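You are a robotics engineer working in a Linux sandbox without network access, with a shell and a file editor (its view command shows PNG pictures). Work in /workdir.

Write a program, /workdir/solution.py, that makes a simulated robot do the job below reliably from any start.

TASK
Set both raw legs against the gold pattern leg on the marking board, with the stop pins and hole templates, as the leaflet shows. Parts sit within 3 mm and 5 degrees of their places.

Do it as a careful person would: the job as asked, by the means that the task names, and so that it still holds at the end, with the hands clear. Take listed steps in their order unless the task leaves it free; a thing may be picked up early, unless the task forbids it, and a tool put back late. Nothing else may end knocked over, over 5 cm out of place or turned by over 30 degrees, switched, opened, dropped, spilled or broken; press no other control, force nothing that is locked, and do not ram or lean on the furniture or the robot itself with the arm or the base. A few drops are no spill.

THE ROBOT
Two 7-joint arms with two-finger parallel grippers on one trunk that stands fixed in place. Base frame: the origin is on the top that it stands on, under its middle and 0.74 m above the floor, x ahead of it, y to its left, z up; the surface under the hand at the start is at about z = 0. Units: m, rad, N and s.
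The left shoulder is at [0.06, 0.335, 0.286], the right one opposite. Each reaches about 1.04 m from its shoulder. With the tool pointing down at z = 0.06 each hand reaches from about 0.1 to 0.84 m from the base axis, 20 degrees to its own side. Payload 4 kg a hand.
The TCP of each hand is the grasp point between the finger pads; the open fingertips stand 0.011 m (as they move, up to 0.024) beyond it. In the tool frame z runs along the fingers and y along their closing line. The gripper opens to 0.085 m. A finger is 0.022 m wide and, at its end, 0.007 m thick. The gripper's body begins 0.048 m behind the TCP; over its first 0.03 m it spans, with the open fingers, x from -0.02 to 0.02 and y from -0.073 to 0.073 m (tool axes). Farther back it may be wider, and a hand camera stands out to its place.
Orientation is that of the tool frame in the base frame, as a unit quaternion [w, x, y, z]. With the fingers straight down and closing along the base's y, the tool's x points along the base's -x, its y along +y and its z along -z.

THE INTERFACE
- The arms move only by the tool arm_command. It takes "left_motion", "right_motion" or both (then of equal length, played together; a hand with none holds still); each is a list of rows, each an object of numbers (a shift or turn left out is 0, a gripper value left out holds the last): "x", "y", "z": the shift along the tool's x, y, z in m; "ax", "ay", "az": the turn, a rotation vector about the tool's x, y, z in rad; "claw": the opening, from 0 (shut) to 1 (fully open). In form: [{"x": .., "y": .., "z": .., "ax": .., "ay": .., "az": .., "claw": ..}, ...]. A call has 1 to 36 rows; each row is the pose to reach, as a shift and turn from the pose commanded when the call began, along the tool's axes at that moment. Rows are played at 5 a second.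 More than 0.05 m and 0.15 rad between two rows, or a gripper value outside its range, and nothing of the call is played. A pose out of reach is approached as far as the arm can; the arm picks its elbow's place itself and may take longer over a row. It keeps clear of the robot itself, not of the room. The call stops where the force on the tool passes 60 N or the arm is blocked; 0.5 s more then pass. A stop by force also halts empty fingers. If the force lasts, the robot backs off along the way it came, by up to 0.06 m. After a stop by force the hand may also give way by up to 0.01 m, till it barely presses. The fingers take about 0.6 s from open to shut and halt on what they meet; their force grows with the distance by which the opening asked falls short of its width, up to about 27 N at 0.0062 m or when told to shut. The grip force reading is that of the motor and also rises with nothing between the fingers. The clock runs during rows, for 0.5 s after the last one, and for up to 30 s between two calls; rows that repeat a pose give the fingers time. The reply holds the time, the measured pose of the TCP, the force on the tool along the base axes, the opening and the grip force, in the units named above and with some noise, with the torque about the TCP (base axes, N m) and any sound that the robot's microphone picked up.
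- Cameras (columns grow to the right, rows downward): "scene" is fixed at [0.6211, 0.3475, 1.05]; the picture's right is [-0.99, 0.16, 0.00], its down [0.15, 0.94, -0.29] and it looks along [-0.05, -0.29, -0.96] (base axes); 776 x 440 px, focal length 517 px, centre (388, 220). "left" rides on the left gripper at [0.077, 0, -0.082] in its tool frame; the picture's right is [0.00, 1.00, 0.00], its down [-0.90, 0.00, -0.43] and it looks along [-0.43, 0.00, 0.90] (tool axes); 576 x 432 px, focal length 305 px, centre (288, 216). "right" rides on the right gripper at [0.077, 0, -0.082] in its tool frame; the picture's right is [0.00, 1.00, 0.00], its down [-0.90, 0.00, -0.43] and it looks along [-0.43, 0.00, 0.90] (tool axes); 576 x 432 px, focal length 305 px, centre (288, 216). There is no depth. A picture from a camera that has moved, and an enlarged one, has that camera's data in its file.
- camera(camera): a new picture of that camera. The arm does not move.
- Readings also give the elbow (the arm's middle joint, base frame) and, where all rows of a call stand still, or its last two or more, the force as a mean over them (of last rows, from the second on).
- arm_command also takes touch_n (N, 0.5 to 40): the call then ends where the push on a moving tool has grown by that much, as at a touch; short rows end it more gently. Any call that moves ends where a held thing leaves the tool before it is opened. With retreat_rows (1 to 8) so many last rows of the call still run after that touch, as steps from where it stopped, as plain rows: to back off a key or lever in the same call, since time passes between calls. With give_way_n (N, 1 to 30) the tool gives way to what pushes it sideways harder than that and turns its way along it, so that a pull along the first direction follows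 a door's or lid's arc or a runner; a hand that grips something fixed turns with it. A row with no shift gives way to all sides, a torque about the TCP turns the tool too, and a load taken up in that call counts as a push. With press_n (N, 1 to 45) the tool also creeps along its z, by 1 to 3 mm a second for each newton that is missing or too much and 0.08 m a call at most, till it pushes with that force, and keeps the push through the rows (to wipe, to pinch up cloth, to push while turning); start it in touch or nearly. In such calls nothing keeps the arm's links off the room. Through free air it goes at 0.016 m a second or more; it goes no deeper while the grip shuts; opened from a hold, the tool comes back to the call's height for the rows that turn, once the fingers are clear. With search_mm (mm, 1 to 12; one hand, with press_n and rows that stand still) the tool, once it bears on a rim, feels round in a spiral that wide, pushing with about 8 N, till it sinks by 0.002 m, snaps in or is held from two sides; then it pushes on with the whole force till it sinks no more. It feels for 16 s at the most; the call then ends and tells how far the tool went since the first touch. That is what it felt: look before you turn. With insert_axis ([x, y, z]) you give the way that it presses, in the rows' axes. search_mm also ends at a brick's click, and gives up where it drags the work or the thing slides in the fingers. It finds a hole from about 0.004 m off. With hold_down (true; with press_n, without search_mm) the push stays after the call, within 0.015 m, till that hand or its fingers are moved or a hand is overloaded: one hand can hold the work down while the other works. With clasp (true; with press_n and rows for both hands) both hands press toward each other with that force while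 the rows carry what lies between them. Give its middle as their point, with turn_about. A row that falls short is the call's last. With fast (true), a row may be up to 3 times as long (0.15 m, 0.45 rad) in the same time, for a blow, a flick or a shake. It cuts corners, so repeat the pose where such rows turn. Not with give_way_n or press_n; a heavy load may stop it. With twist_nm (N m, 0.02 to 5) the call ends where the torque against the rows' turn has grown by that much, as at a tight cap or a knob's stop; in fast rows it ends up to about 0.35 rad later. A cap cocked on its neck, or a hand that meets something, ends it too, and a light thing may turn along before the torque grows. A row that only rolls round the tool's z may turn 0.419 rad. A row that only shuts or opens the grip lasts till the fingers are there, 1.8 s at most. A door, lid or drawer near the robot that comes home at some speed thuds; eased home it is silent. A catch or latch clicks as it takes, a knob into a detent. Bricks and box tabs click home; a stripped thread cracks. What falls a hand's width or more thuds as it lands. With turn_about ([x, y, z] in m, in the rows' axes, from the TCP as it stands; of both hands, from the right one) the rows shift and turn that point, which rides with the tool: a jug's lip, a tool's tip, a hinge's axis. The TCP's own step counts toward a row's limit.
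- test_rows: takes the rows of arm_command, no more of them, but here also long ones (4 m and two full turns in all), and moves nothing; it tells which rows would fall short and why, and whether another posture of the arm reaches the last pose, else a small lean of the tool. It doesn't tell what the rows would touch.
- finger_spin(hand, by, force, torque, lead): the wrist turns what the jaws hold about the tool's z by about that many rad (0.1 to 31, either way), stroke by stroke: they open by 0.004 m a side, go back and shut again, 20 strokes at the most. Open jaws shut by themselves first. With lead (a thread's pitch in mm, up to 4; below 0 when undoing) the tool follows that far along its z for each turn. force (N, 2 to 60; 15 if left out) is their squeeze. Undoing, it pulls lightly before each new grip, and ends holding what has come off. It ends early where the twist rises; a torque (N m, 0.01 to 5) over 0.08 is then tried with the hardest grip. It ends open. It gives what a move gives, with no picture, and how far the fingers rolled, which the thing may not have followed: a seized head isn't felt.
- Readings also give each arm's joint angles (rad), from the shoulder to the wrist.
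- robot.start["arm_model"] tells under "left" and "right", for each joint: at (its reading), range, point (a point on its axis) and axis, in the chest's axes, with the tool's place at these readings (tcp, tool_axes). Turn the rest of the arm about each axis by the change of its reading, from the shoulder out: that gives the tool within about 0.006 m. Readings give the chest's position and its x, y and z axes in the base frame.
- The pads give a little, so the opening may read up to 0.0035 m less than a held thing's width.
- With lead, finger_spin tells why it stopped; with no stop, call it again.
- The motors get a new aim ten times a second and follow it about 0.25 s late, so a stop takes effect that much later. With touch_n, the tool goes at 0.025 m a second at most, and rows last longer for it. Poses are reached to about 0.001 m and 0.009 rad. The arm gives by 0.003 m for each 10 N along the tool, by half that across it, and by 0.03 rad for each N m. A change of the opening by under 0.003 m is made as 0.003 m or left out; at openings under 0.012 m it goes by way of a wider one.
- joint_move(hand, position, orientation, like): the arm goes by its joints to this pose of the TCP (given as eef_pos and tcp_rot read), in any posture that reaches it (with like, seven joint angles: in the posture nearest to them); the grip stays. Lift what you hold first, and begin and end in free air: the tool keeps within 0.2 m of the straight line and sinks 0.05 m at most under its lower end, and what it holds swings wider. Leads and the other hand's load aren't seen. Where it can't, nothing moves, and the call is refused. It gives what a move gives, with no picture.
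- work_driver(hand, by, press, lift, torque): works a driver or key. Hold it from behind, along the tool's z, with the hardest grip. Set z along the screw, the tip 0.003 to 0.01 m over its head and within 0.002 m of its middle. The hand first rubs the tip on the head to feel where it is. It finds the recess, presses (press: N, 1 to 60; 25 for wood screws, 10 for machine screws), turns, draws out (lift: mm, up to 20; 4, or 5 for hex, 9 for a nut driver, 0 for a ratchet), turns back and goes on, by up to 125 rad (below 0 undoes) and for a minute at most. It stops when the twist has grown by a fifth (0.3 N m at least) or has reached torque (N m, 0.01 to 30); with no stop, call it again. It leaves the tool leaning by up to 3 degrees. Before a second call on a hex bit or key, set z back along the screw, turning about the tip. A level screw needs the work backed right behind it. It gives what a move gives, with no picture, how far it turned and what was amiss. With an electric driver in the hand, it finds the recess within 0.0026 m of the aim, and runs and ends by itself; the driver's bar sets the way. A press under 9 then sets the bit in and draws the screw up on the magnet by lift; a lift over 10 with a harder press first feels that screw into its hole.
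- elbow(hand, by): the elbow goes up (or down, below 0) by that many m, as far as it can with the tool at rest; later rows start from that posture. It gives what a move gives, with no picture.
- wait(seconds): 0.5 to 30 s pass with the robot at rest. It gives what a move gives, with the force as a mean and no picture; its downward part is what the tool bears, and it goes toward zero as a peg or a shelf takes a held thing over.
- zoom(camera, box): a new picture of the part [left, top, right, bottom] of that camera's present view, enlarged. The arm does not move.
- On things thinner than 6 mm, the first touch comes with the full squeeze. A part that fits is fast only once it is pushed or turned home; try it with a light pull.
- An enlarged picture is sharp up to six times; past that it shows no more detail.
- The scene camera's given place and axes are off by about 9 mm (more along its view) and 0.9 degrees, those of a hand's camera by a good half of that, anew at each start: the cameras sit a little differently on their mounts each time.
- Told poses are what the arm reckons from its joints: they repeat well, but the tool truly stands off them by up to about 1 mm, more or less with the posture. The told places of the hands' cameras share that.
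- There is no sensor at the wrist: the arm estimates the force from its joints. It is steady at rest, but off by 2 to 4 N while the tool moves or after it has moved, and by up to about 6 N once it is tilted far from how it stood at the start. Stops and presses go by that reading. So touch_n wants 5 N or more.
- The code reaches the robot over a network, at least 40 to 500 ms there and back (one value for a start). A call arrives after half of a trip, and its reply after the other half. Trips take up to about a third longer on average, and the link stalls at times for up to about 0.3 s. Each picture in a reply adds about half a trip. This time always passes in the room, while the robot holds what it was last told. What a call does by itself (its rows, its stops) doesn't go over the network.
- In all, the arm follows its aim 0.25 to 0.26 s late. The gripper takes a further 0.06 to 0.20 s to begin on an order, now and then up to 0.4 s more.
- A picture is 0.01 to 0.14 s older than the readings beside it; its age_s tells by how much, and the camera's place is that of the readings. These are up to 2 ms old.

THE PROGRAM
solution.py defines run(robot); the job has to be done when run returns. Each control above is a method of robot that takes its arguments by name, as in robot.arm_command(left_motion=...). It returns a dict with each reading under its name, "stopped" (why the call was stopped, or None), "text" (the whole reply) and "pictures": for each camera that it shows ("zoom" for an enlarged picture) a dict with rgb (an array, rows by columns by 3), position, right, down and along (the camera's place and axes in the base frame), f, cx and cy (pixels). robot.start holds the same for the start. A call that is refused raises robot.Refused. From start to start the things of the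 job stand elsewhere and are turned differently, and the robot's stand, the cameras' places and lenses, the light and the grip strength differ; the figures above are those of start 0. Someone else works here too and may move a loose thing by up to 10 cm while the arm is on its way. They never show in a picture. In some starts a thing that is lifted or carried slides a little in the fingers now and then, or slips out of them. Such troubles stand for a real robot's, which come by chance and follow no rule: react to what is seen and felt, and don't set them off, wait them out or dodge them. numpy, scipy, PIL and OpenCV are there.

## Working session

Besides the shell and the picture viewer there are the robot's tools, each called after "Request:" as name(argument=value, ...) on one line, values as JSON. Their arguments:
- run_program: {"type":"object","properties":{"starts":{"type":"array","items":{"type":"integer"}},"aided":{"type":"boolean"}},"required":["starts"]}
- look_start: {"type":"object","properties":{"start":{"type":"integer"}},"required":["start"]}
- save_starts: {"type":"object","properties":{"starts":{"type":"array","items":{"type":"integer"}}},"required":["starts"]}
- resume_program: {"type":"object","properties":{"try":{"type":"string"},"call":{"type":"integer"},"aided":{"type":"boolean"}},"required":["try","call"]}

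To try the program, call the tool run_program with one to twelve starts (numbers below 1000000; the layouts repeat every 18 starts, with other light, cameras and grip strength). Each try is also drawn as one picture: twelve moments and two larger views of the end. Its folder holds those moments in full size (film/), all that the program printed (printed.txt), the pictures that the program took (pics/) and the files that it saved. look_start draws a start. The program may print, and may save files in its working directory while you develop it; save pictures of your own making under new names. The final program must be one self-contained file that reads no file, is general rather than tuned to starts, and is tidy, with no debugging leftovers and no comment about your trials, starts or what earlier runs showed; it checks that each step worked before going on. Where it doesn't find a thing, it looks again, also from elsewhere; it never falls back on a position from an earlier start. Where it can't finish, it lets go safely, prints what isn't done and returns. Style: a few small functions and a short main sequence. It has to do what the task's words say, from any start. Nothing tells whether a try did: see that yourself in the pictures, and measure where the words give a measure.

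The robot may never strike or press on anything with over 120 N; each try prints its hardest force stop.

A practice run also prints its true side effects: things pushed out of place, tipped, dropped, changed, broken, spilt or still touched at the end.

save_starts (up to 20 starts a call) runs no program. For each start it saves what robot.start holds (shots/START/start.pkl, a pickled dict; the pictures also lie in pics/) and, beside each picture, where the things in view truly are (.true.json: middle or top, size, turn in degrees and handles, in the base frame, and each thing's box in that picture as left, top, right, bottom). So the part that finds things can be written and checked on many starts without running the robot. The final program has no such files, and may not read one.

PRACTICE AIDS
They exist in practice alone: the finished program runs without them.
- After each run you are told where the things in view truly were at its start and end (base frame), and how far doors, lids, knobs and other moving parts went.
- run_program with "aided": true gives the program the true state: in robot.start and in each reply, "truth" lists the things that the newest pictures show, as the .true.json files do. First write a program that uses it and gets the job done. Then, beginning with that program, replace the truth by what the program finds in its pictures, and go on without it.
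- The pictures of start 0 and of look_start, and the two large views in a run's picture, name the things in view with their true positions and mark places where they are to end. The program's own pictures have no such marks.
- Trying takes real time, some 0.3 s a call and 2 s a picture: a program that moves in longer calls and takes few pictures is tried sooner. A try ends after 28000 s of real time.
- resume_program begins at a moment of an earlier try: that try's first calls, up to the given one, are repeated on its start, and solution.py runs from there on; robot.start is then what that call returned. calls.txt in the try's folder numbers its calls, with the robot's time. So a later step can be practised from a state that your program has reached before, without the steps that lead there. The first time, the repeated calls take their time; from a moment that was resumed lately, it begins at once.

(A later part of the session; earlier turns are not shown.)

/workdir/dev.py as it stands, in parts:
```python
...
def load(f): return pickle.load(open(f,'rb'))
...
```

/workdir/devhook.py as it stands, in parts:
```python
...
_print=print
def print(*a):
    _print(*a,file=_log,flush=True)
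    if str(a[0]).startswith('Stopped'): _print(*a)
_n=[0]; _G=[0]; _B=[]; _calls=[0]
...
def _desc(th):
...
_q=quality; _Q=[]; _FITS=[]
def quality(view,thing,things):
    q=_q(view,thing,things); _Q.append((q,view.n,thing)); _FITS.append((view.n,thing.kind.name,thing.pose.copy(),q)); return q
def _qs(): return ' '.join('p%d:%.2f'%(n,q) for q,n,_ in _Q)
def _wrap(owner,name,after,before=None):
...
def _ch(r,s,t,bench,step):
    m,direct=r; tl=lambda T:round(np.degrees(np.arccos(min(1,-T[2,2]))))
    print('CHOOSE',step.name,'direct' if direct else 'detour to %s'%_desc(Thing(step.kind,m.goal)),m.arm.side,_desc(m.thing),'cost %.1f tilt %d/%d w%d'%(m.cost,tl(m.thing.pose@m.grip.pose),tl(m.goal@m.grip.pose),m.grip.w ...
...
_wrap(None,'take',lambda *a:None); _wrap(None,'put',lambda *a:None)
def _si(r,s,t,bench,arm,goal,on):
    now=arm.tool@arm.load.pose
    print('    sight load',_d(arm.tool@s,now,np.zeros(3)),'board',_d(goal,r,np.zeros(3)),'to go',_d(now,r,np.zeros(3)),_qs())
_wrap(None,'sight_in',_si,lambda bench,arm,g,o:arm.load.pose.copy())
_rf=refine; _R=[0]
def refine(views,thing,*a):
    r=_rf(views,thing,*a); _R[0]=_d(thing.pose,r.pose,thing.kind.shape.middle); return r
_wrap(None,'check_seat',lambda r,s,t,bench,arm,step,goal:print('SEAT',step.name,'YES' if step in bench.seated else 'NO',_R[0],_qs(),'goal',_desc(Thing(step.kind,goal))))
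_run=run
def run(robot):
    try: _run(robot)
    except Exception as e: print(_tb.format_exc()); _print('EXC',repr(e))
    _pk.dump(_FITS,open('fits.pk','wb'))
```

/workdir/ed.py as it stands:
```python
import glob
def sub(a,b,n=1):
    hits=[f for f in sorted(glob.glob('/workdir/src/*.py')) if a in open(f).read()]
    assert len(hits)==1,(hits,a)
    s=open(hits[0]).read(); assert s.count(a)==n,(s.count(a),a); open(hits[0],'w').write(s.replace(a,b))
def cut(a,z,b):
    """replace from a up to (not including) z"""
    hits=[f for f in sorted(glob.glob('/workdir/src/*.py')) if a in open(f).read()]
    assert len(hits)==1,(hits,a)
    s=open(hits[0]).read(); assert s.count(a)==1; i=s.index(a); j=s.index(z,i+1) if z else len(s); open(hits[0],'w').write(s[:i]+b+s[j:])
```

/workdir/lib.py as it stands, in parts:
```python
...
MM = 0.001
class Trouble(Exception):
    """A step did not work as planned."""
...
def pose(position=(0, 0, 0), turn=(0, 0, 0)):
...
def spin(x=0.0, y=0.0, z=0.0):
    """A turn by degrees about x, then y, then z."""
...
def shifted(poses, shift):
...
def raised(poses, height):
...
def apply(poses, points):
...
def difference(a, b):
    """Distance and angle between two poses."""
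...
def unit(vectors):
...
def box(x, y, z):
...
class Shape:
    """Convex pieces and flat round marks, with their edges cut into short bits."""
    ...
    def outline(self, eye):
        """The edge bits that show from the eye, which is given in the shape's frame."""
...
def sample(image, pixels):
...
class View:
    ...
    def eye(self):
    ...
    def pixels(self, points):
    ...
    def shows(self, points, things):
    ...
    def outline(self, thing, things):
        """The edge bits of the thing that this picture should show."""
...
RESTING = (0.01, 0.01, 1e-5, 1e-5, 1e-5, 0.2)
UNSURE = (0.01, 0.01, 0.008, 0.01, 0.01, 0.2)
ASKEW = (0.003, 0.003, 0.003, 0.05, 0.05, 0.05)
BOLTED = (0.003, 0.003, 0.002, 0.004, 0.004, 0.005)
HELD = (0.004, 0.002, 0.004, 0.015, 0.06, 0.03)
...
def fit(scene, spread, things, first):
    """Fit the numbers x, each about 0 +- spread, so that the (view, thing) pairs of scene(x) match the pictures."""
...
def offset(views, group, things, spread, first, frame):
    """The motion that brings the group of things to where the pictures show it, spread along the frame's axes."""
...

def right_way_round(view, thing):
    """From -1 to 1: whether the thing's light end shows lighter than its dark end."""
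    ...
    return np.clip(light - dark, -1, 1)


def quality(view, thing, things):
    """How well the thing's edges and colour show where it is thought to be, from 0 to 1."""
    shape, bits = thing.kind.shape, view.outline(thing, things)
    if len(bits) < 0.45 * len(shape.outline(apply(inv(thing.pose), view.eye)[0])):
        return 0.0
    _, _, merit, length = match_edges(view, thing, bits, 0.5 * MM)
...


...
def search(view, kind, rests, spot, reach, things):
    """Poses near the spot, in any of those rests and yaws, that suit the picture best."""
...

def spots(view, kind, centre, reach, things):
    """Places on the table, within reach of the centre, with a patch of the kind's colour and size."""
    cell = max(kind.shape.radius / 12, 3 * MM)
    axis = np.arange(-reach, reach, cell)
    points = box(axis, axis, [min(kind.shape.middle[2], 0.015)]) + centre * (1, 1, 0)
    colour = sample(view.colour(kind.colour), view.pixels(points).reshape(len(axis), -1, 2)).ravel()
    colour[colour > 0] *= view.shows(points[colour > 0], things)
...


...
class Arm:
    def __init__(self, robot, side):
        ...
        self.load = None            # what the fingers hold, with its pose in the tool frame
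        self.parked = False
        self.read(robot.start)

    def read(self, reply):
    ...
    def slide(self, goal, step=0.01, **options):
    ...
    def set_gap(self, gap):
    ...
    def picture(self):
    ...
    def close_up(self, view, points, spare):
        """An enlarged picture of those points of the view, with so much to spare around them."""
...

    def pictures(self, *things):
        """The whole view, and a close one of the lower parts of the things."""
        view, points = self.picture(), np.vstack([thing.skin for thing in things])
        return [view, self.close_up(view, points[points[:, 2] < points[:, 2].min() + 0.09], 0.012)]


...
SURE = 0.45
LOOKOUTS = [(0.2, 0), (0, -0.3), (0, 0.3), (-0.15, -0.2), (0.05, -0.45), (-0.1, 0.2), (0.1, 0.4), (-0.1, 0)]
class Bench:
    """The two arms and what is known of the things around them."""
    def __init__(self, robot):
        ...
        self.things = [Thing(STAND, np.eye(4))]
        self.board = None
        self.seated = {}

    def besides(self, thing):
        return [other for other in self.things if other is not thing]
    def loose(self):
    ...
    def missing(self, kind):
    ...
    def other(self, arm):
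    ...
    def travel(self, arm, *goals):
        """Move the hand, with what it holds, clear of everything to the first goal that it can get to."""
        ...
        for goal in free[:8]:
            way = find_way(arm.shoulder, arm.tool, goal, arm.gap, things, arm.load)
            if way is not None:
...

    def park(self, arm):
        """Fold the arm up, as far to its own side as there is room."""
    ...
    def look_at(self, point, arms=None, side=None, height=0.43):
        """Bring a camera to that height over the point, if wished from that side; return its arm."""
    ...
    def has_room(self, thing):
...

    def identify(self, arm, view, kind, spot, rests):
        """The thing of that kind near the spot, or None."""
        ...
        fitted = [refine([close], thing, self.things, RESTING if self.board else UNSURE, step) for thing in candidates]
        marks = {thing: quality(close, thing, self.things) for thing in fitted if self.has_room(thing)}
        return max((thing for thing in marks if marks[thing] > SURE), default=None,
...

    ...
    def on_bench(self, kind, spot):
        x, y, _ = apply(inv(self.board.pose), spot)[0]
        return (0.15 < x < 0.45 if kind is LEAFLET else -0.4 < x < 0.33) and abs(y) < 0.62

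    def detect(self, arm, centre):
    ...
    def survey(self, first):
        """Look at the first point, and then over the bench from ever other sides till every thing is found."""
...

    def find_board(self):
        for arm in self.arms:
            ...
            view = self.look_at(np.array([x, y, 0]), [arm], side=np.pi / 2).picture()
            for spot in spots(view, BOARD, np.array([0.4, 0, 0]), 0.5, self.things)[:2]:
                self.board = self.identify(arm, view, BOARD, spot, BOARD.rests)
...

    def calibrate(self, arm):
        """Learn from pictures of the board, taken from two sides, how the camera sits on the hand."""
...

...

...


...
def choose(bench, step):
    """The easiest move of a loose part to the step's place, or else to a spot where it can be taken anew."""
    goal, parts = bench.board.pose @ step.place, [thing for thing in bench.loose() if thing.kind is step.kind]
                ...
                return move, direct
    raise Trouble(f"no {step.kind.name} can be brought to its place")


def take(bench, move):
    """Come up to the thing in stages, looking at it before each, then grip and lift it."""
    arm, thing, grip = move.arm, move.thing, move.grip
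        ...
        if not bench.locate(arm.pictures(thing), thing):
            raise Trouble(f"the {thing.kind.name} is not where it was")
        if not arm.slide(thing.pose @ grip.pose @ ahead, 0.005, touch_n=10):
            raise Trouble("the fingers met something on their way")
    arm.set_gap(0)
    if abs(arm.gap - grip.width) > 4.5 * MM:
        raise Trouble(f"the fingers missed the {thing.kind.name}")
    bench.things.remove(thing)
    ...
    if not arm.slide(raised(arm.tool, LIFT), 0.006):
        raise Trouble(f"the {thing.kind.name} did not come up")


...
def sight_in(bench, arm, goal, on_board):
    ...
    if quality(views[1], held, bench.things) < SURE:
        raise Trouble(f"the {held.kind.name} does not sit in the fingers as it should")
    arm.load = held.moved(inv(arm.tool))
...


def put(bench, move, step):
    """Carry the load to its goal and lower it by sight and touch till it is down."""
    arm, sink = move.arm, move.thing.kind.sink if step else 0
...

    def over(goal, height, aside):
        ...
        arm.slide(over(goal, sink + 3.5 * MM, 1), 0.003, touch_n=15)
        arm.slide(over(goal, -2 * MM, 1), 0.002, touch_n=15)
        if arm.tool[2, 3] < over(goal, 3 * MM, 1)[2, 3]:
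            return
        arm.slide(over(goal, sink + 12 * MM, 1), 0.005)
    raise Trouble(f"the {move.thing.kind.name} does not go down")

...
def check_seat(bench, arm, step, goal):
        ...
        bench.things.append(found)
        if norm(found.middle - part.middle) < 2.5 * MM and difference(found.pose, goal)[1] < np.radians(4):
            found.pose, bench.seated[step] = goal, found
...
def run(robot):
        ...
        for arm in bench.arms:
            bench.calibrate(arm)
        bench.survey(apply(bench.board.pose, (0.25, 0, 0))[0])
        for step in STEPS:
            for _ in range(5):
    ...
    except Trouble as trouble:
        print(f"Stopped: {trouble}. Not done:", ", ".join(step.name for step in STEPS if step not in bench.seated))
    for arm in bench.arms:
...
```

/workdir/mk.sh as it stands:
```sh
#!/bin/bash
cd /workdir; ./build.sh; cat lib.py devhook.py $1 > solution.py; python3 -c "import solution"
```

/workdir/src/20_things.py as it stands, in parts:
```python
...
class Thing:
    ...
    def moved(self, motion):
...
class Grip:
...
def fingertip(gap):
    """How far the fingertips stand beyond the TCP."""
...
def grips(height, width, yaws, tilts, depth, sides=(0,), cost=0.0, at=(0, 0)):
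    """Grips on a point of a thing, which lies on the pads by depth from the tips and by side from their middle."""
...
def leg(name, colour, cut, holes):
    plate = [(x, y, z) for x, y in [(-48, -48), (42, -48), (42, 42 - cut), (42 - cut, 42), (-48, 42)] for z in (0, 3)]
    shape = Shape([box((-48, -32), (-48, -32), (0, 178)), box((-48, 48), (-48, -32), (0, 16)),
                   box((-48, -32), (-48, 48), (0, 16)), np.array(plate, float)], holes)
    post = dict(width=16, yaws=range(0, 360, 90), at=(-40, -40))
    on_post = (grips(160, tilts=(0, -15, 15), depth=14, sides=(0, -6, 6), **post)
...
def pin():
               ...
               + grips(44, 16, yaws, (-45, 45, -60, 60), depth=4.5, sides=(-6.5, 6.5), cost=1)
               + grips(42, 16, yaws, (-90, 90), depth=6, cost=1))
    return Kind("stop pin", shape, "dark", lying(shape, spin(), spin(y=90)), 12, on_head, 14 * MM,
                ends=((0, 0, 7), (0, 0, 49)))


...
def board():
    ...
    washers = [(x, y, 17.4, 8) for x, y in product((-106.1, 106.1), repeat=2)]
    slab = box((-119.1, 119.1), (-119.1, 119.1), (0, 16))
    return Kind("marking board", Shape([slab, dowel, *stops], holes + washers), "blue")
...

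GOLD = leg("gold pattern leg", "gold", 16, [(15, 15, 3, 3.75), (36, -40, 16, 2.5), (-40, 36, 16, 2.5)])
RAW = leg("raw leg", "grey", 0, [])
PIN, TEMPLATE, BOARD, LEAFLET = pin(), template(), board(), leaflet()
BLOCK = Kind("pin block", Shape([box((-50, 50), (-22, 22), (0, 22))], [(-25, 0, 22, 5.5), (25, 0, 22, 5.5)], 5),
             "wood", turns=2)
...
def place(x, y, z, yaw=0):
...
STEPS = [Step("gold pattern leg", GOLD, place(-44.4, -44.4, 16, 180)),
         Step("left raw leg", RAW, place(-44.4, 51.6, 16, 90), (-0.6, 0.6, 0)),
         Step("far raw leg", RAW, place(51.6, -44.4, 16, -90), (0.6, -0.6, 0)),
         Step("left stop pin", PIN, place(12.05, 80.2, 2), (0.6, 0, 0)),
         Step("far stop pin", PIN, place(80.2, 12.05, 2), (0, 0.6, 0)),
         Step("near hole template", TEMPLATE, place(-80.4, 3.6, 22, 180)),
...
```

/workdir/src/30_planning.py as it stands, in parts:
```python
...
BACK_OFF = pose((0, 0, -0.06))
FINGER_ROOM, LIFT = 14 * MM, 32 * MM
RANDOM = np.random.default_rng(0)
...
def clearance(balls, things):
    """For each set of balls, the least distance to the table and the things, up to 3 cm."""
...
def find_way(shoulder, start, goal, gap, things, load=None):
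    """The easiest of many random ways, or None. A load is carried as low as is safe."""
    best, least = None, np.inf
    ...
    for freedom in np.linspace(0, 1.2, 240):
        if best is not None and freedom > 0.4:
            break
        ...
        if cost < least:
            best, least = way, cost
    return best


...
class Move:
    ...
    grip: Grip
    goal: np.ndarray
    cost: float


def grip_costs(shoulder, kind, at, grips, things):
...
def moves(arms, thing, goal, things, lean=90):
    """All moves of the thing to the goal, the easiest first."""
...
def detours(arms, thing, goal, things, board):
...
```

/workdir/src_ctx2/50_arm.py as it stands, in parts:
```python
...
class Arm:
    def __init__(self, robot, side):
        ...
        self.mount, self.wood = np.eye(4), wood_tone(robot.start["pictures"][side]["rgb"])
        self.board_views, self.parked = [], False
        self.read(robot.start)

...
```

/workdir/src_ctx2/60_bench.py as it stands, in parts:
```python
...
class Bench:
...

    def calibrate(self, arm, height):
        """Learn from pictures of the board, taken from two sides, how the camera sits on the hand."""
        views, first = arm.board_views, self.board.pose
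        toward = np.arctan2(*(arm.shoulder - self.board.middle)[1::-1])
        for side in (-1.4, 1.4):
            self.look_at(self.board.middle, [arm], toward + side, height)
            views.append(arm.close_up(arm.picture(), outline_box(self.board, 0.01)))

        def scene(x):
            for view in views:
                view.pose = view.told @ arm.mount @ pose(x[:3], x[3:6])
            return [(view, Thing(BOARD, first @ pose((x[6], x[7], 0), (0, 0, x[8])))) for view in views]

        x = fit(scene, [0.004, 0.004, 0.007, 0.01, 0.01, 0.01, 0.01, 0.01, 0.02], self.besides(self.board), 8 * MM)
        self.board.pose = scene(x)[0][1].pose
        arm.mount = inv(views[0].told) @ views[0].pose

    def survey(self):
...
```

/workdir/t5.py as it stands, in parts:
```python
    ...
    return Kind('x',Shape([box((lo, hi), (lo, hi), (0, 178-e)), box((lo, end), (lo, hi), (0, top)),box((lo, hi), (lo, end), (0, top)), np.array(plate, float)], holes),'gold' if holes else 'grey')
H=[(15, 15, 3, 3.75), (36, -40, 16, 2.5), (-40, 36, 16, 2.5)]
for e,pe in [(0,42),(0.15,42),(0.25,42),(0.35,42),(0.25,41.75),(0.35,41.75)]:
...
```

```bash
cd /workdir && python3 - <<'EOF'
from ed import *
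cut('''    plate = [(x, y, z) for x, y in [(-48, -48)''','''    post = dict(''','''    bar, length, edge = (-47.8, -32.2), (-47.8, 47.8), 41.75
    plate = [(-47.8, -47.8), (edge, -47.8), (edge, edge - cut), (edge - cut, edge), (-47.8, edge)]
    shape = Shape([box(bar, bar, (0, 177.8)), box(length, bar, (0, 15.8)), box(bar, length, (0, 15.8)),
                   np.array([(x, y, z) for x, y in plate for z in (0, 3)])], holes)
''')
sub('''"gold", 16, [''','''"gold", 16.3, [''')
sub('(36, -40, 16, 2.5), (-40, 36, 16, 2.5)','(36, -40, 16, 2.5), (-40, 36, 16, 2.5)')
sub('box((-119.1, 119.1), (-119.1, 119.1), (0, 16))','box((-119.4, 119.4), (-119.4, 119.4), (0, 16))')
sub('''    if len(bits) < 0.45 * len(shape.outline(apply(inv(thing.pose), view.eye)[0])):
        return 0.0''','''    if len(bits) < max(share * len(shape.outline(apply(inv(thing.pose), view.eye)[0])), 10):
        return 0.0''')
sub('''def quality(view, thing, things):
    """How well the thing's edges and colour show where it is thought to be, from 0 to 1."""''','''def quality(view, thing, things, share=0.15):
    """How well the thing shows where it is thought to be, from 0 to 1, if that share of its outline is in sight."""''')
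sub('quality(close, thing, self.things) for','quality(close, thing, self.things, 0.5) for')
sub('''        x, y, _ = apply(inv(self.board.pose), spot)[0]
        return (0.15 < x < 0.45 if kind is LEAFLET else -0.4 < x < 0.33) and abs(y) < 0.62
''','''        """Whether a thing of that kind could be at the spot."""
        x, y, _ = apply(inv(self.board.pose), spot)[0]
        free = clearance(np.r_[spot[:2], 0.012, 0][None], self.things) > 6 * MM
        return free and (0.15 < x < 0.45 if kind is LEAFLET else -0.4 < x < 0.33) and abs(y) < 0.62
''')
cut('''    def calibrate(self, arm):''',None,'''    def calibrate(self, arm, height):
        """Learn from more pictures of the board, taken from two sides, how the camera sits on the hand."""
        views, first = arm.board_views, self.board.pose
        toward = np.arctan2(*(arm.shoulder - self.board.middle)[1::-1])
        for side in (-1.4, 1.4):
            self.look_at(self.board.middle, [arm], toward + side, height)
            views.append(arm.close_up(arm.picture(), self.board.skin, 0.02))

        def scene(x):
            for view in views:
                view.pose = view.told @ arm.mount @ pose(x[:3], x[3:6])
            return [(view, Thing(BOARD, first @ pose((x[6], x[7], 0), (0, 0, x[8])))) for view in views]

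        x = fit(scene, [0.004, 0.004, 0.007, 0.01, 0.01, 0.01, 0.01, 0.01, 0.02], self.things, 8 * MM)
        self.board.pose = scene(x)[0][1].pose
        arm.mount = arm.mount @ pose(x[:3], x[3:6])
''')
sub('''        self.parked = False
        self.read(robot.start)''','''        self.board_views, self.parked = [], False
        self.read(robot.start)''')
sub('''            bench.calibrate(arm)
        bench.survey(apply(bench.board.pose, (0.25, 0, 0))[0])
''','''            bench.calibrate(arm, 0.43)
        bench.survey(apply(bench.board.pose, (0.25, 0, 0))[0])
        for arm in bench.arms:
            with suppress(Trouble):
                bench.calibrate(arm, 0.16)
''')
sub('arm.slide(over(goal, -2 * MM, 1), 0.002, touch_n=15)','arm.slide(over(goal, -4 * MM, 1), 0.002, touch_n=15)')
sub('if arm.tool[2, 3] < over(goal, 3 * MM, 1)[2, 3]:','if arm.tool[2, 3] < over(goal, 2.5 * MM, 1)[2, 3]:')
sub('''        if norm(found.middle - part.middle) < 2.5 * MM and difference''','''        if norm((found.middle - part.middle) * (1, 1, 0.6)) < 2.5 * MM and difference''')
EOF
sed -i 's/^def quality(view,thing,things):/def quality(view,thing,things,*a):/; s/q=_q(view,thing,things);/q=_q(view,thing,things,*a);/; s/lambda r,s,t,self,arm: print(.calib./lambda r,s,t,self,arm,h: print("calib"/' devhook.py; ./mk.sh none.py
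```

```text
(no output)
```

Request:
run_program(starts=[7])

```text
start 7: the program ran to its end; ended at 308 s after 157 calls; force stops 0; side effects: none; picture: runs/017_start7/film.png
truly, at the start (base frame, m): gold pattern leg middle [0.434, -0.224, 0.089], turned 14.0 degrees; raw leg middle [0.397, 0.175, 0.089], turned -163.0 degrees; stop pin middle [0.25, -0.189, 0.028], turned 111.0 degrees; hole template middle [0.139, -0.434, 0.011], turned 23.0 degrees; raw leg middle [0.4, 0.337, 0.089], turned 89.0 degrees; stop pin middle [0.154, -0.279, 0.028], turned -127.0 degrees; hole template middle [0.304, -0.445, 0.011], turned -24.0 degrees; leaflet middle [0.61, -0.033, 0.133], turned -90.0 degrees
truly, at the end (base frame, m): gold pattern leg middle [0.25, -0.091, 0.105], turned -180.0 degrees; raw leg middle [0.338, 0.163, 0.089], turned -155.0 degrees; stop pin middle [0.25, -0.189, 0.028], turned 111.0 degrees; hole template middle [0.139, -0.434, 0.011], turned 23.0 degrees; raw leg middle [0.449, 0.183, 0.048], turned 52.0 degrees; stop pin middle [0.154, -0.279, 0.028], turned -127.0 degrees; hole template middle [0.304, -0.445, 0.011], turned -24.0 degrees
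Stopped: the arm did not get there. Not done: left raw leg, far raw leg, left stop pin, far stop pin, near hole template, right hole template
```

```bash
cd /workdir; cat runs/017_start7/log.txt | grep -v "identify.* no \|travel" | cut -c1-200
```

```text
    identify marking board [295. -48.  13.] p1/2 OK marking board [296.9 -40.   19.4] yaw -0.1 tilt 0.3 [0.75 0.75 0.75 0.5 ]
calib left [3.5 1.7 6.3] [ 2.4 -5.9 -6.4] marking board [296.1 -44.3  13. ] yaw 0.2 tilt 0.0 wood [4.63 0.22 0.29]
calib right [-0.3  3.  -6.6] [4.  4.8 1.9] marking board [294.9 -45.6  13. ] yaw 0.1 tilt 0.0 wood [4.66 0.21 0.3 ]
    identify leaflet [611. -68.  15.] p11/12 OK leaflet [608.7 -33.  132.5] yaw 0.4 tilt 0.0 [0.92 0.92 0.91 0.56]
    identify gold pattern leg [ 443. -241.   15.] p11/13 OK gold pattern leg [ 434.5 -222.4   88.9] yaw 14.2 tilt 0.0 [0.77 0.76 0.76 0.47]
    locate ok gold pattern leg [ 434.3 -222.7   88.9] yaw 13.9 tilt 0.0 [-0.2 -0.3 -0. ] mm [-0.  -0.  -0.3] deg p20:0.87
    identify pin block [ 230. -277.   11.] p21/24 OK pin block [ 230.5 -281.1   11. ] yaw 90.1 tilt 0.0 [0.78 0.78 0.78 0.78]
    identify hole template [ 138. -428.   11.] p21/25 OK hole template [ 140.3 -434.6   11. ] yaw 22.5 tilt 0.0 [0.9 0.9 0.9 0.9]
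    identify hole template [ 309. -437.   11.] p21/26 OK hole template [ 304.7 -445.3   11. ] yaw -24.1 tilt 0.0 [0.91 0.91 0.91 0.72]
    identify stop pin [ 261. -176.   15.] p21/29 OK stop pin [ 250.6 -190.2   28. ] yaw 177.9 tilt 0.0 [0.58 0.58 0.58 0.57]
    identify stop pin [ 153. -281.   15.] p21/31 OK stop pin [ 154.6 -280.4   28. ] yaw 31.1 tilt 0.0 [0.79 0.79 0.79 0.79]
    identify raw leg [406. 329.  15.] p32/33 OK raw leg [400.  337.9  88.9] yaw 89.8 tilt 0.0 [0.66 0.64 0.6  0.43]
    identify raw leg [397. 180.  15.] p32/34 OK raw leg [397.3 176.3  88.9] yaw -162.0 tilt 0.0 [0.73 0.73 0.73 0.73]
calib left [2.3 2.4 5.2] [ 3.5 -4.  -4.9] marking board [295.7 -44.3  13. ] yaw 0.1 tilt 0.0 wood [4.63 0.22 0.29]
calib right [-0.1  2.4 -8.5] [3.3 5.6 0.1] marking board [294.2 -45.2  13. ] yaw 0.1 tilt 0.0 wood [4.66 0.21 0.3 ]
    locate ok gold pattern leg [ 433.8 -224.    88.9] yaw 14.2 tilt 0.0 [-0.5 -1.4 -0. ] mm [-0.  -0.   0.3] deg p43:0.87
    locate ok hole template [ 140.  -435.3   11. ] yaw 22.6 tilt 0.0 [-0.3 -0.7 -0. ] mm [-0.   0.   0.1] deg p43:0.84
    locate ok hole template [ 305.  -446.1   11. ] yaw -24.8 tilt 0.0 [ 0.4 -0.8  0. ] mm [-0.   0.  -0.6] deg p43:0.83
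    locate ok stop pin [ 250.4 -189.2   28. ] yaw 178.3 tilt 0.0 [-0.2  1.  -0. ] mm [-0.   0.   0.4] deg p43:0.75
CHOOSE gold pattern leg direct right gold pattern leg [ 433.8 -224.    88.9] yaw 14.2 tilt 0.0 cost 2.1 tilt 0/0 w16 cpu 0.6
      #108 [ 342.3 -125.4  320.1] F [1.4, -0.5, -0.1] gap 29.6 
    locate ok gold pattern leg [ 433.1 -224.    88.9] yaw 14.2 tilt 0.0 [-0.7  0.   0. ] mm [ 0. -0.  0.] deg p44:0.83 p45:0.84
      #112 [ 403.8 -272.   204.5] F [-0.1, 1.1, 0.5] gap 29.6 
    locate ok gold pattern leg [ 432.9 -224.    88.9] yaw 14.2 tilt 0.0 [-0.2 -0.   0. ] mm [ 0.  -0.  -0.1] deg p46:0.81 p47:0.83
      #115 [ 403.4 -273.3  170.2] F [2.3, 0.0, 1.6] gap 29.6 
      #116 [ 403.9 -272.9  170.6] F [3.3, 1.0, 2.0] gap 16.0 
    sight load [ 0.9  1.  -1.1] mm [ 0.4 -0.4  0.3] deg board [ 0.1 -0.2  0.6] mm [ 0.  -0.1  0. ] deg to go [  0.5  -0.5 -32.5] mm [-0.2 -0.  -0.5] deg p49:0.89
      #122 [289.9 -50.2 204.4] F [1.1, 1.0, -6.5] gap 16.0 
    sight load [ 0.1  0.3 -0.1] mm [ 0.1 -0.1 -0. ] deg board [-0.2 -0.6  0.3] mm [-0.  -0.2  0. ] deg to go [ -0.7   0.9 -16.9] mm [0.2 0.2 0. ] deg p51:0.91
      #125 [290.4 -49.8 200. ] F [1.3, 0.4, -6.1] gap 16.0 
      #126 [289.5 -49.4 200.5] F [2.0, 1.2, -7.4] gap 16.0 
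      #127 [289.8 -49.5 186.5] F [0.1, 2.8, 3.7] gap 16.0 
      #128 [289.8 -50.2 186.5] F [0.8, 0.8, 0.8] gap 31.6 
SEAT gold pattern leg YES [-0.8 -1.2 -1.4] mm [-0.2  0.1 -0.1] deg p52:0.87 p53:0.89 goal gold pattern leg [250.  -89.7 104.9] yaw -179.9 tilt 0.0
    locate LOST raw leg [396.1 177.3  88.9] yaw -162.4 tilt 0.0 [-1.3  0.9 -0. ] mm [ 0.   0.  -0.4] deg p54:0.09
    identify raw leg [335. 168.  15.] p54/55 OK raw leg [337.8 163.3  88.9] yaw -155.1 tilt 0.0 [0.75 0.75 0.75 0.36]
CHOOSE left raw leg direct left raw leg [400.  337.9  88.9] yaw 89.8 tilt 0.0 cost 3.4 tilt 0/0 w16 cpu 0.4
      #139 [ 59.6 579.7 435.5] F [0.9, 0.5, 0.8] gap 30.4 
    locate ok raw leg [400.8 337.9  88.9] yaw 89.7 tilt 0.0 [ 0.9  0.1 -0. ] mm [ 0.  -0.  -0.1] deg p56:0.61 p57:0.73
      #145 [440.7 303.9 205.4] F [0.6, 0.8, 0.1] gap 30.4 
    locate ok raw leg [400.9 337.8  88.9] yaw 89.7 tilt 0.0 [ 0.1 -0.1 -0. ] mm [ 0. -0. -0.] deg p58:0.60 p59:0.75
      #148 [440.6 303.9 170.1] F [-0.6, -1.2, 1.5] gap 30.4 
      #149 [440.5 303.9 170.2] F [-1.6, -1.3, 1.4] gap 16.0 
      #153 [408.8 266.6 371.1] F [1.2, -0.8, 0.1] gap 0.0 STOP stopped in row 5 (left hand): the held thing left the tool; the commanded pose is now the measured one
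  !! put the arm did not get there 
      #154 [408.7 266.7 371.1] F [1.1, -0.4, 0.1] gap 16.0 
Stopped: the arm did not get there. Not done: left raw leg, far raw leg, left stop pin, far stop pin, near hole template, right hole template
```

View /workdir/runs/017_start7/film.png

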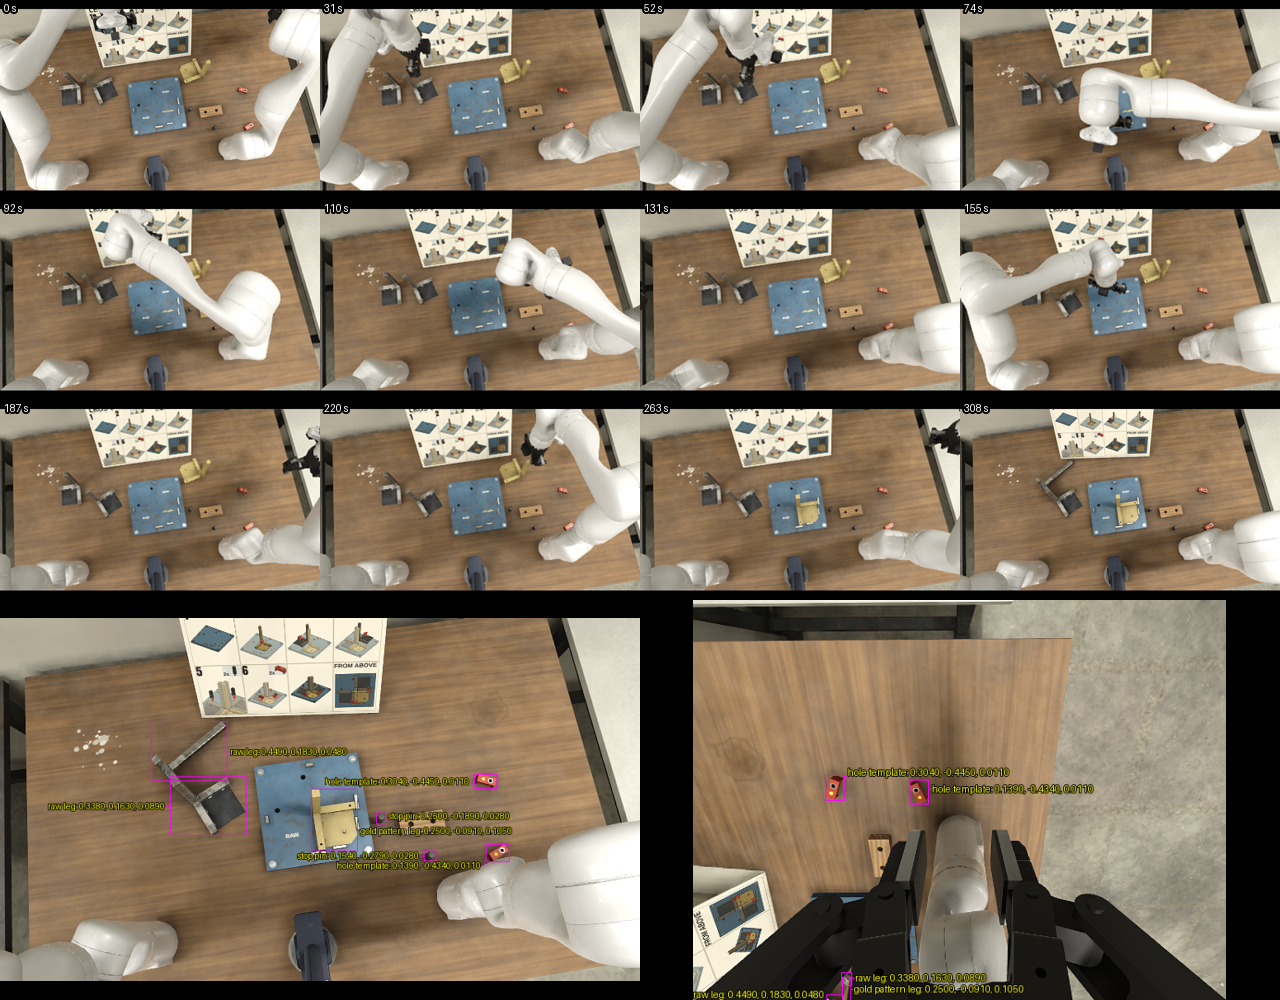

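```bash
cd /workdir && python3 - <<'EOF'
from ed import *
sub('''    """The easiest of many random ways, or None. A load is carried as low as is safe."""''','''    """The easiest of many random ways, or None, and its cost. A load is carried as low as is safe."""''')
sub('''        if best is not None and freedom > 0.4:''','''        if best is not None and freedom > 0.4 and not load:''')
sub('''            best, least = way, cost
    return best
''','''            best, least = way, cost
    return best, least
''')
sub('way = find_way(arm.shoulder, arm.tool, goal, arm.gap, things, arm.load)','way, _ = find_way(arm.shoulder, arm.tool, goal, arm.gap, things, arm.load)')
sub('''               + grips(42, 16, yaws, (-90, 90), depth=6, cost=1))
''','''               + grips(42, 16, yaws, (-90, 90), depth=6, cost=1))
    by_ends = [Grip(pose((0, 0, 0.028)) @ spin(90, 0, yaw) @ spin(z=flip) @ pose((side * MM, 0, 5 * MM - fingertip(0.056))), 0.056, 3)
               for yaw, flip, side in product(yaws, (0, 180), (0, -6, 6))]
''')
sub('12, on_head, 14 * MM,','12, on_head + by_ends, 14 * MM,')
sub('''ASKEW = (''','''FALLEN = (0.008, 0.008, 0.002, 0.12, 0.12, 0.2)
ASKEW = (''')
cut('''    def identify(self''','''    def find_board(''','''    def settled(self, view, thing):
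        """The thing, fitted with any tilt and moved along the line of sight till it lies on something."""
        for first in (6 * MM, 3 * MM, 2 * MM):
            shifts = np.arange(-0.05, 0.02, MM)[:, None] * unit(thing.middle - view.eye)
            touching = clearance((thing.skin + shifts[:, None]) @ np.eye(3, 4), self.things) < 0
            thing = refine([view], thing.moved(pose(shifts[touching.argmax()])), self.things, FALLEN, first)
        return thing

    def identify(self, arm, view, kind, spot, rests):
        """The thing of that kind near the spot, or None."""
        reach = 0.012 + kind.shape.radius / 3
        close = arm.close_up(view, spot[None], kind.shape.radius + reach)
        floor = self.floor_under(spot[None])[0] * (rests is kind.rests)
        candidates, step = search(close, kind, raised(rests, floor), spot, reach, self.things)
        fitted = [refine([close], thing, self.things, RESTING if self.board else UNSURE, step) for thing in candidates]
        marks = {thing: quality(close, thing, self.things, 0.5) for thing in fitted if self.has_room(thing)}
        if self.thorough:
            fallen = [self.settled(close, thing) for thing in fitted]
            marks.update({thing: quality(close, thing, self.things, 0.5) - 0.1 for thing in fallen if self.has_room(thing)})
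        return max((thing for thing in marks if marks[thing] > SURE), default=None,
                   key=lambda thing: marks[thing] + 0.15 * right_way_round(close, thing))

    def locate(self, views, thing):
        """Measure anew where a loose thing is, or forget it if it is gone; tell whether it is there."""
        at_rest = any(np.allclose(thing.pose[2], rest[2], atol=5e-4) for rest in thing.kind.rests)
        found = refine(views, thing, self.things, RESTING if at_rest else ASKEW, 3 * MM)
        if max(quality(view, found, self.besides(thing)) for view in views) < SURE:
            self.things.remove(thing)
        thing.pose = found.pose
        return thing in self.things

    def place_of(self, step):
        return Thing(step.kind, self.board.pose @ step.place)

    def drift(self, views, part):
        """How the board with its seated parts shows moved in these pictures, near the part."""
        return offset(views, [self.board, *self.seated.values()], self.things + [part], BOLTED, 3 * MM, pose(part.middle))

    def check_seat(self, arm, view, step):
        """Look closely at the step's place. A part there counts as seated if it is well within the limits."""
        self.things, part = self.besides(self.seated.pop(step, None)), self.place_of(step)
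        views = [view, arm.close_up(view, lower_parts(part), 0.012)]
        drift = self.drift(views, part)
        found = refine(views, part.moved(drift), self.things, ASKEW, 3 * MM)
        if max(quality(view, found, self.things) for view in views) > SURE:
            found = found.moved(inv(drift))
            if norm((found.middle - part.middle) * (1, 1, 0.6)) < 2.5 * MM and difference(found.pose, part.pose)[1] < 0.07:
                found = self.seated[step] = part
            self.things.append(found)

    def floor_under(self, points):
        """The height of the board under the points that are over it, and zero for the others."""
        if not self.board:
            return np.zeros(len(points))
        return 0.016 * (abs(apply(inv(self.board.pose), points)[:, :2]).max(1) < 0.12)

    def could_be_at(self, kind, spot):
        x, y, _ = apply(inv(self.board.pose), spot)[0]
        free = self.thorough or clearance(np.r_[spot[:2], 0.012, 0][None], self.things) > 6 * MM
        return free and (0.15 < x < 0.45 if kind is LEAFLET else -0.4 < x < 0.33) and abs(y) < 0.62

    def detect(self, arm, centre):
        """Bring what is known of the things around the centre up to date with the arm's camera."""
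        view = arm.picture()
        for thing in self.loose():
            if view.shows(thing.skin, self.besides(thing)).mean() > 0.8:
                self.locate([view], thing)
        for step in STEPS:
            if step not in self.seated and self.missing(step.kind) and quality(view, self.place_of(step), self.things) > 0.2:
                self.check_seat(arm, view, step)
        for kind in filter(self.missing, self.wanted):
            places = [(spot, kind.rests) for spot in spots(view, kind, centre, self.things, self.floor_under)
                      if self.could_be_at(kind, spot)]
            if kind is PIN:
                places = [(hole, [pose((0, 0, 0.008))]) for block in self.things if block.kind is BLOCK
                          for hole in apply(block.pose, [(-0.025, 0, 0.03), (0.025, 0, 0.03)])] + places
            for spot, rests in places[:8]:
                if self.missing(kind) and view.shows(spot[None], self.things)[0]:
                    self.things += filter(None, [self.identify(arm, view, kind, spot, rests)])

    def survey(self, first):
        """Look at the first point, and then over the bench from ever other sides till every thing is found."""
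        centres = [first * (1, 1, 0), *apply(self.board.pose, np.array(2 * LOOKOUTS) @ np.eye(2, 3))]
        for turn, centre in enumerate(centres):
            self.thorough |= turn > len(LOOKOUTS)
            with suppress(Trouble):
                self.detect(self.look_at(centre, side=None if turn < 4 else RANDOM.uniform(0, 7)), centre)
            if not any(map(self.missing, self.wanted)):
                return
        self.wanted.update({kind: 0 for kind in (LEAFLET, BLOCK) if self.missing(kind)})

    def inspect(self):
        """Look from above whether the seated parts still sit."""
        arm = self.look_at(self.board.middle)
        view = arm.picture()
        for step in list(self.seated):
            self.check_seat(arm, view, step)

''')
sub('''        self.board = None
        self.seated = {}
''','''        self.board = None
        self.seated = {}            # the part of each step that is done
        self.thorough = False       # whether things may lie askew or on each other
''')
sub('spots(view, BOARD, np.array([0.4, 0, 0]), 0.5, self.things)[:2]','spots(view, BOARD, np.array([0.4, 0, 0]), self.things, self.floor_under)[:2]')
sub('''def spots(view, kind, centre, reach, things):
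    """Places on the table, within reach of the centre, with a patch of the kind's colour and size."""''','''def spots(view, kind, centre, things, floor):
    """Places around the centre, just over the floor, with a patch of the kind's colour and size."""''')
sub('axis = np.arange(-reach, reach, cell)','axis = np.arange(-0.45, 0.45, cell)')
sub('''    colour = sample(view.colour(kind.colour), view.pixels(points).reshape''','''    points[:, 2] += floor(points)
    colour = sample(view.colour(kind.colour), view.pixels(points).reshape''')
cut('''    def pictures(self, *things):''',None,'''    def pictures(self, *things):
        """The whole view, and a close one of the lower parts of the things."""
        view = self.picture()
        return [view, self.close_up(view, lower_parts(*things), 0.012)]
''')
sub('''def right_way_round(''','''def lower_parts(*things):
    points = np.vstack([thing.skin for thing in things])
    return points[points[:, 2] < points[:, 2].min() + 0.09]


def right_way_round(''')
EOF
cat > src/70_job.py <<'EOF'


# ---------------------------------------------------------------- the job

HOVER = 25 * MM


def over(bench, step, goal, height, aside):
    """A pose above the goal; above a step's place it is over the seat's rim and so many biases aside."""
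    if not step:
        return raised(goal, height)
    return shifted(raised(goal, step.kind.sink + height), bench.board.pose[:3, :3] @ step.bias * aside * MM)


def choose(bench, step):
    """The easiest move of a loose part to the step's place, or else to a spot where it can be taken anew."""
    goal, parts = bench.place_of(step).pose, [thing for thing in bench.loose() if thing.kind is step.kind]
    for aim in (step, None):
        options = []
        for part in parts:
            things = bench.besides(part)
            for count, move in enumerate((moves(bench.arms, part, goal, things, step.kind.lean) if aim
                                          else detours(bench.arms, part, goal, things, bench.board))[:12]):
                if count < 3 or not options:
                    start, end = np.array([raised(part.pose, LIFT), over(bench, aim, move.goal, HOVER, 12)]) @ move.grip.pose
                    way, cost = find_way(move.arm.shoulder, start, end, move.grip.width, things,
                                         Thing(step.kind, inv(move.grip.pose)))
                    options += [] if way is None else [replace(move, cost=move.cost + cost / 30, step=aim)]
        if options:
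            return min(options, key=lambda move: move.cost)
    raise Trouble(f"no {step.kind.name} can be brought to its place")


def take(bench, move):
    """Come up to the thing in stages, looking at it before each, then grip and lift it."""
    arm, thing, grip = move.arm, move.thing, move.grip
    bench.park(bench.other(arm))
    arm.set_gap(grip.width + FINGER_ROOM)
    bench.travel(arm, thing.pose @ grip.pose @ BACK_OFF)
    for ahead in (pose((0, 0, -0.035)), np.eye(4)):
        if not bench.locate(arm.pictures(thing), thing):
            raise Trouble(f"the {thing.kind.name} is not where it was")
        if not arm.slide(thing.pose @ grip.pose @ ahead, 0.005, touch_n=10):
            raise Trouble("the fingers met something on their way")
    arm.set_gap(0)
    if abs(arm.gap - grip.width) > 4.5 * MM:
        raise Trouble(f"the fingers missed the {thing.kind.name}")
    bench.things.remove(thing)
    arm.load = thing.moved(inv(arm.tool))
    if not arm.slide(raised(arm.tool, LIFT), 0.006):
        raise Trouble(f"the {thing.kind.name} did not come up")


def sight_in(bench, move):
    """Measure how the load sits in the fingers; return its goal as the same pictures show it."""
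    arm, held = move.arm, move.arm.load.moved(move.arm.tool)
    views = arm.pictures(held, Thing(held.kind, move.goal))
    held = held.moved(offset(views, [held], bench.things, HELD, 4 * MM, arm.tool))
    if quality(views[1], held, bench.things) < SURE:
        raise Trouble(f"the {held.kind.name} does not sit in the fingers as it should")
    arm.load = held.moved(inv(arm.tool))
    return bench.drift(views, held) @ move.goal if move.step else move.goal


def put(bench, move):
    """Carry the load to its goal and lower it by sight and touch till it is down."""
    arm, step = move.arm, move.step

    def lower(goal, height, aside, pace):
        arm.slide(over(bench, step, goal, height, aside) @ inv(arm.load.pose), pace, touch_n=15)
        if arm.gap < move.grip.width / 2:
            raise Trouble(f"the {arm.load.kind.name} slipped out")

    bench.travel(arm, over(bench, step, move.goal, HOVER, 12) @ inv(arm.load.pose))
    for _ in range(4):
        lower(sight_in(bench, move), 8 * MM, 6, 0.005)
        goal = sight_in(bench, move)
        lower(goal, 3.5 * MM, 6, 0.003)
        lower(goal, 3.5 * MM, 1, 0.003)
        lower(goal, -4 * MM - (step.kind.sink if step else 0), 1, 0.002)
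        if (arm.tool @ arm.load.pose)[2, 3] < goal[2, 3] + 3 * MM:
            return
        lower(goal, 12 * MM, 1, 0.005)
    raise Trouble(f"the {move.thing.kind.name} does not go down")


def put_back(bench, move):
    """Set down what the hand still holds, where it came from if there is a way."""
    arm = move.arm
    if arm.load and arm.gap > move.grip.width / 2:
        with suppress(Trouble):
            bench.travel(arm, raised(move.thing.pose, LIFT) @ inv(arm.load.pose))
        arm.slide(raised(arm.tool, -arm.tool[2, 3]), 0.003, touch_n=10)


def let_go(move):
    move.arm.load = None
    move.arm.set_gap(move.grip.width + FINGER_ROOM)
    move.arm.slide(move.arm.tool @ BACK_OFF, 0.008)


def work_on(bench, step):
    """Move one part toward the step's place, and look at what came of it."""
    nearest = min((thing.middle for thing in bench.loose() if thing.kind is step.kind), default=bench.board.middle,
                  key=lambda middle: norm(middle - bench.board.middle))
    bench.survey((2 * nearest + bench.board.middle) / 3)
    if step in bench.seated:
        return
    move = choose(bench, step)
    arm = move.arm
    try:
        take(bench, move)
        put(bench, move)
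    except Trouble as trouble:
        print(f"{step.name}: {trouble}")
        bench.thorough |= bool(arm.load)
        put_back(bench, move)
        let_go(move)
        bench.survey(arm.tool[:3, 3])
        bench.inspect()
        return
    let_go(move)
    if move.step:
        bench.check_seat(arm, arm.picture(), step)
    else:
        bench.survey(move.goal[:3, 3])


def do_steps(bench):
    """Work through the steps in order, till a look from above shows all parts in their seats."""
    turns = dict.fromkeys(STEPS, 8)
    while step := next((step for step in STEPS if step not in bench.seated), None):
        if not turns[step]:
            raise Trouble(f"the {step.name} could not be seated")
        turns[step] -= 1
        try:
            work_on(bench, step)
            if len(bench.seated) == len(STEPS):
                bench.inspect()
        except Trouble as trouble:
            print(f"{step.name}: {trouble}")


def run(robot):
    bench = Bench(robot)
    try:
        bench.find_board()
        for arm in bench.arms:
            bench.calibrate(arm, 0.43)
        bench.survey(apply(bench.board.pose, (0.25, 0, 0))[0])
        for arm in bench.arms:
            with suppress(Trouble):
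                bench.calibrate(arm, 0.16)
        do_steps(bench)
    except Trouble as trouble:
        print(f"Stopped: {trouble}. Not done:", ", ".join(step.name for step in STEPS if step not in bench.seated))
    for arm in bench.arms:
        with suppress(Trouble):
            bench.park(arm)
EOF
python3 - <<'EOF'
from ed import *
sub('''    goal: np.ndarray
    cost: float
''','''    goal: np.ndarray
    cost: float
    step: Step = None               # the step whose place the goal is, if any
''')
s=open('devhook.py').read()
s=s.replace("m,direct=r;","m,direct=r,r.step;")
s=s.replace("def _si(r,s,t,bench,arm,goal,on):\n","def _si(r,s,t,bench,move):\n    arm,goal=move.arm,move.goal\n").replace("lambda bench,arm,g,o:arm.load.pose.copy()","lambda bench,m:m.arm.load.pose.copy()")
s=s.replace("_wrap(None,'check_seat',lambda r,s,t,bench,arm,step,goal:print('SEAT',step.name,'YES' if step in bench.seated else 'NO',_R[0],_qs(),'goal',_desc(Thing(step.kind,goal))))","_wrap(Bench,'check_seat',lambda r,s,t,bench,arm,view,step:print('SEAT',step.name,'YES' if step in bench.seated else 'NO',_R[0],_qs()))")
s=s.replace("if str(a[0]).startswith('Stopped'): _print(*a)","if len(a)==1 and ': ' in a[0] or str(a[0]).startswith('Stopped'): _print(*a)")
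s=s.replace("    _pk.dump(_FITS","    print('END cpu',_time.process_time(),'board',_B[0].board and _desc(_B[0].board))\n    _pk.dump(_FITS")
open('devhook.py','w').write(s)
EOF
./mk.sh none.py; nproc
```

```text
2
```

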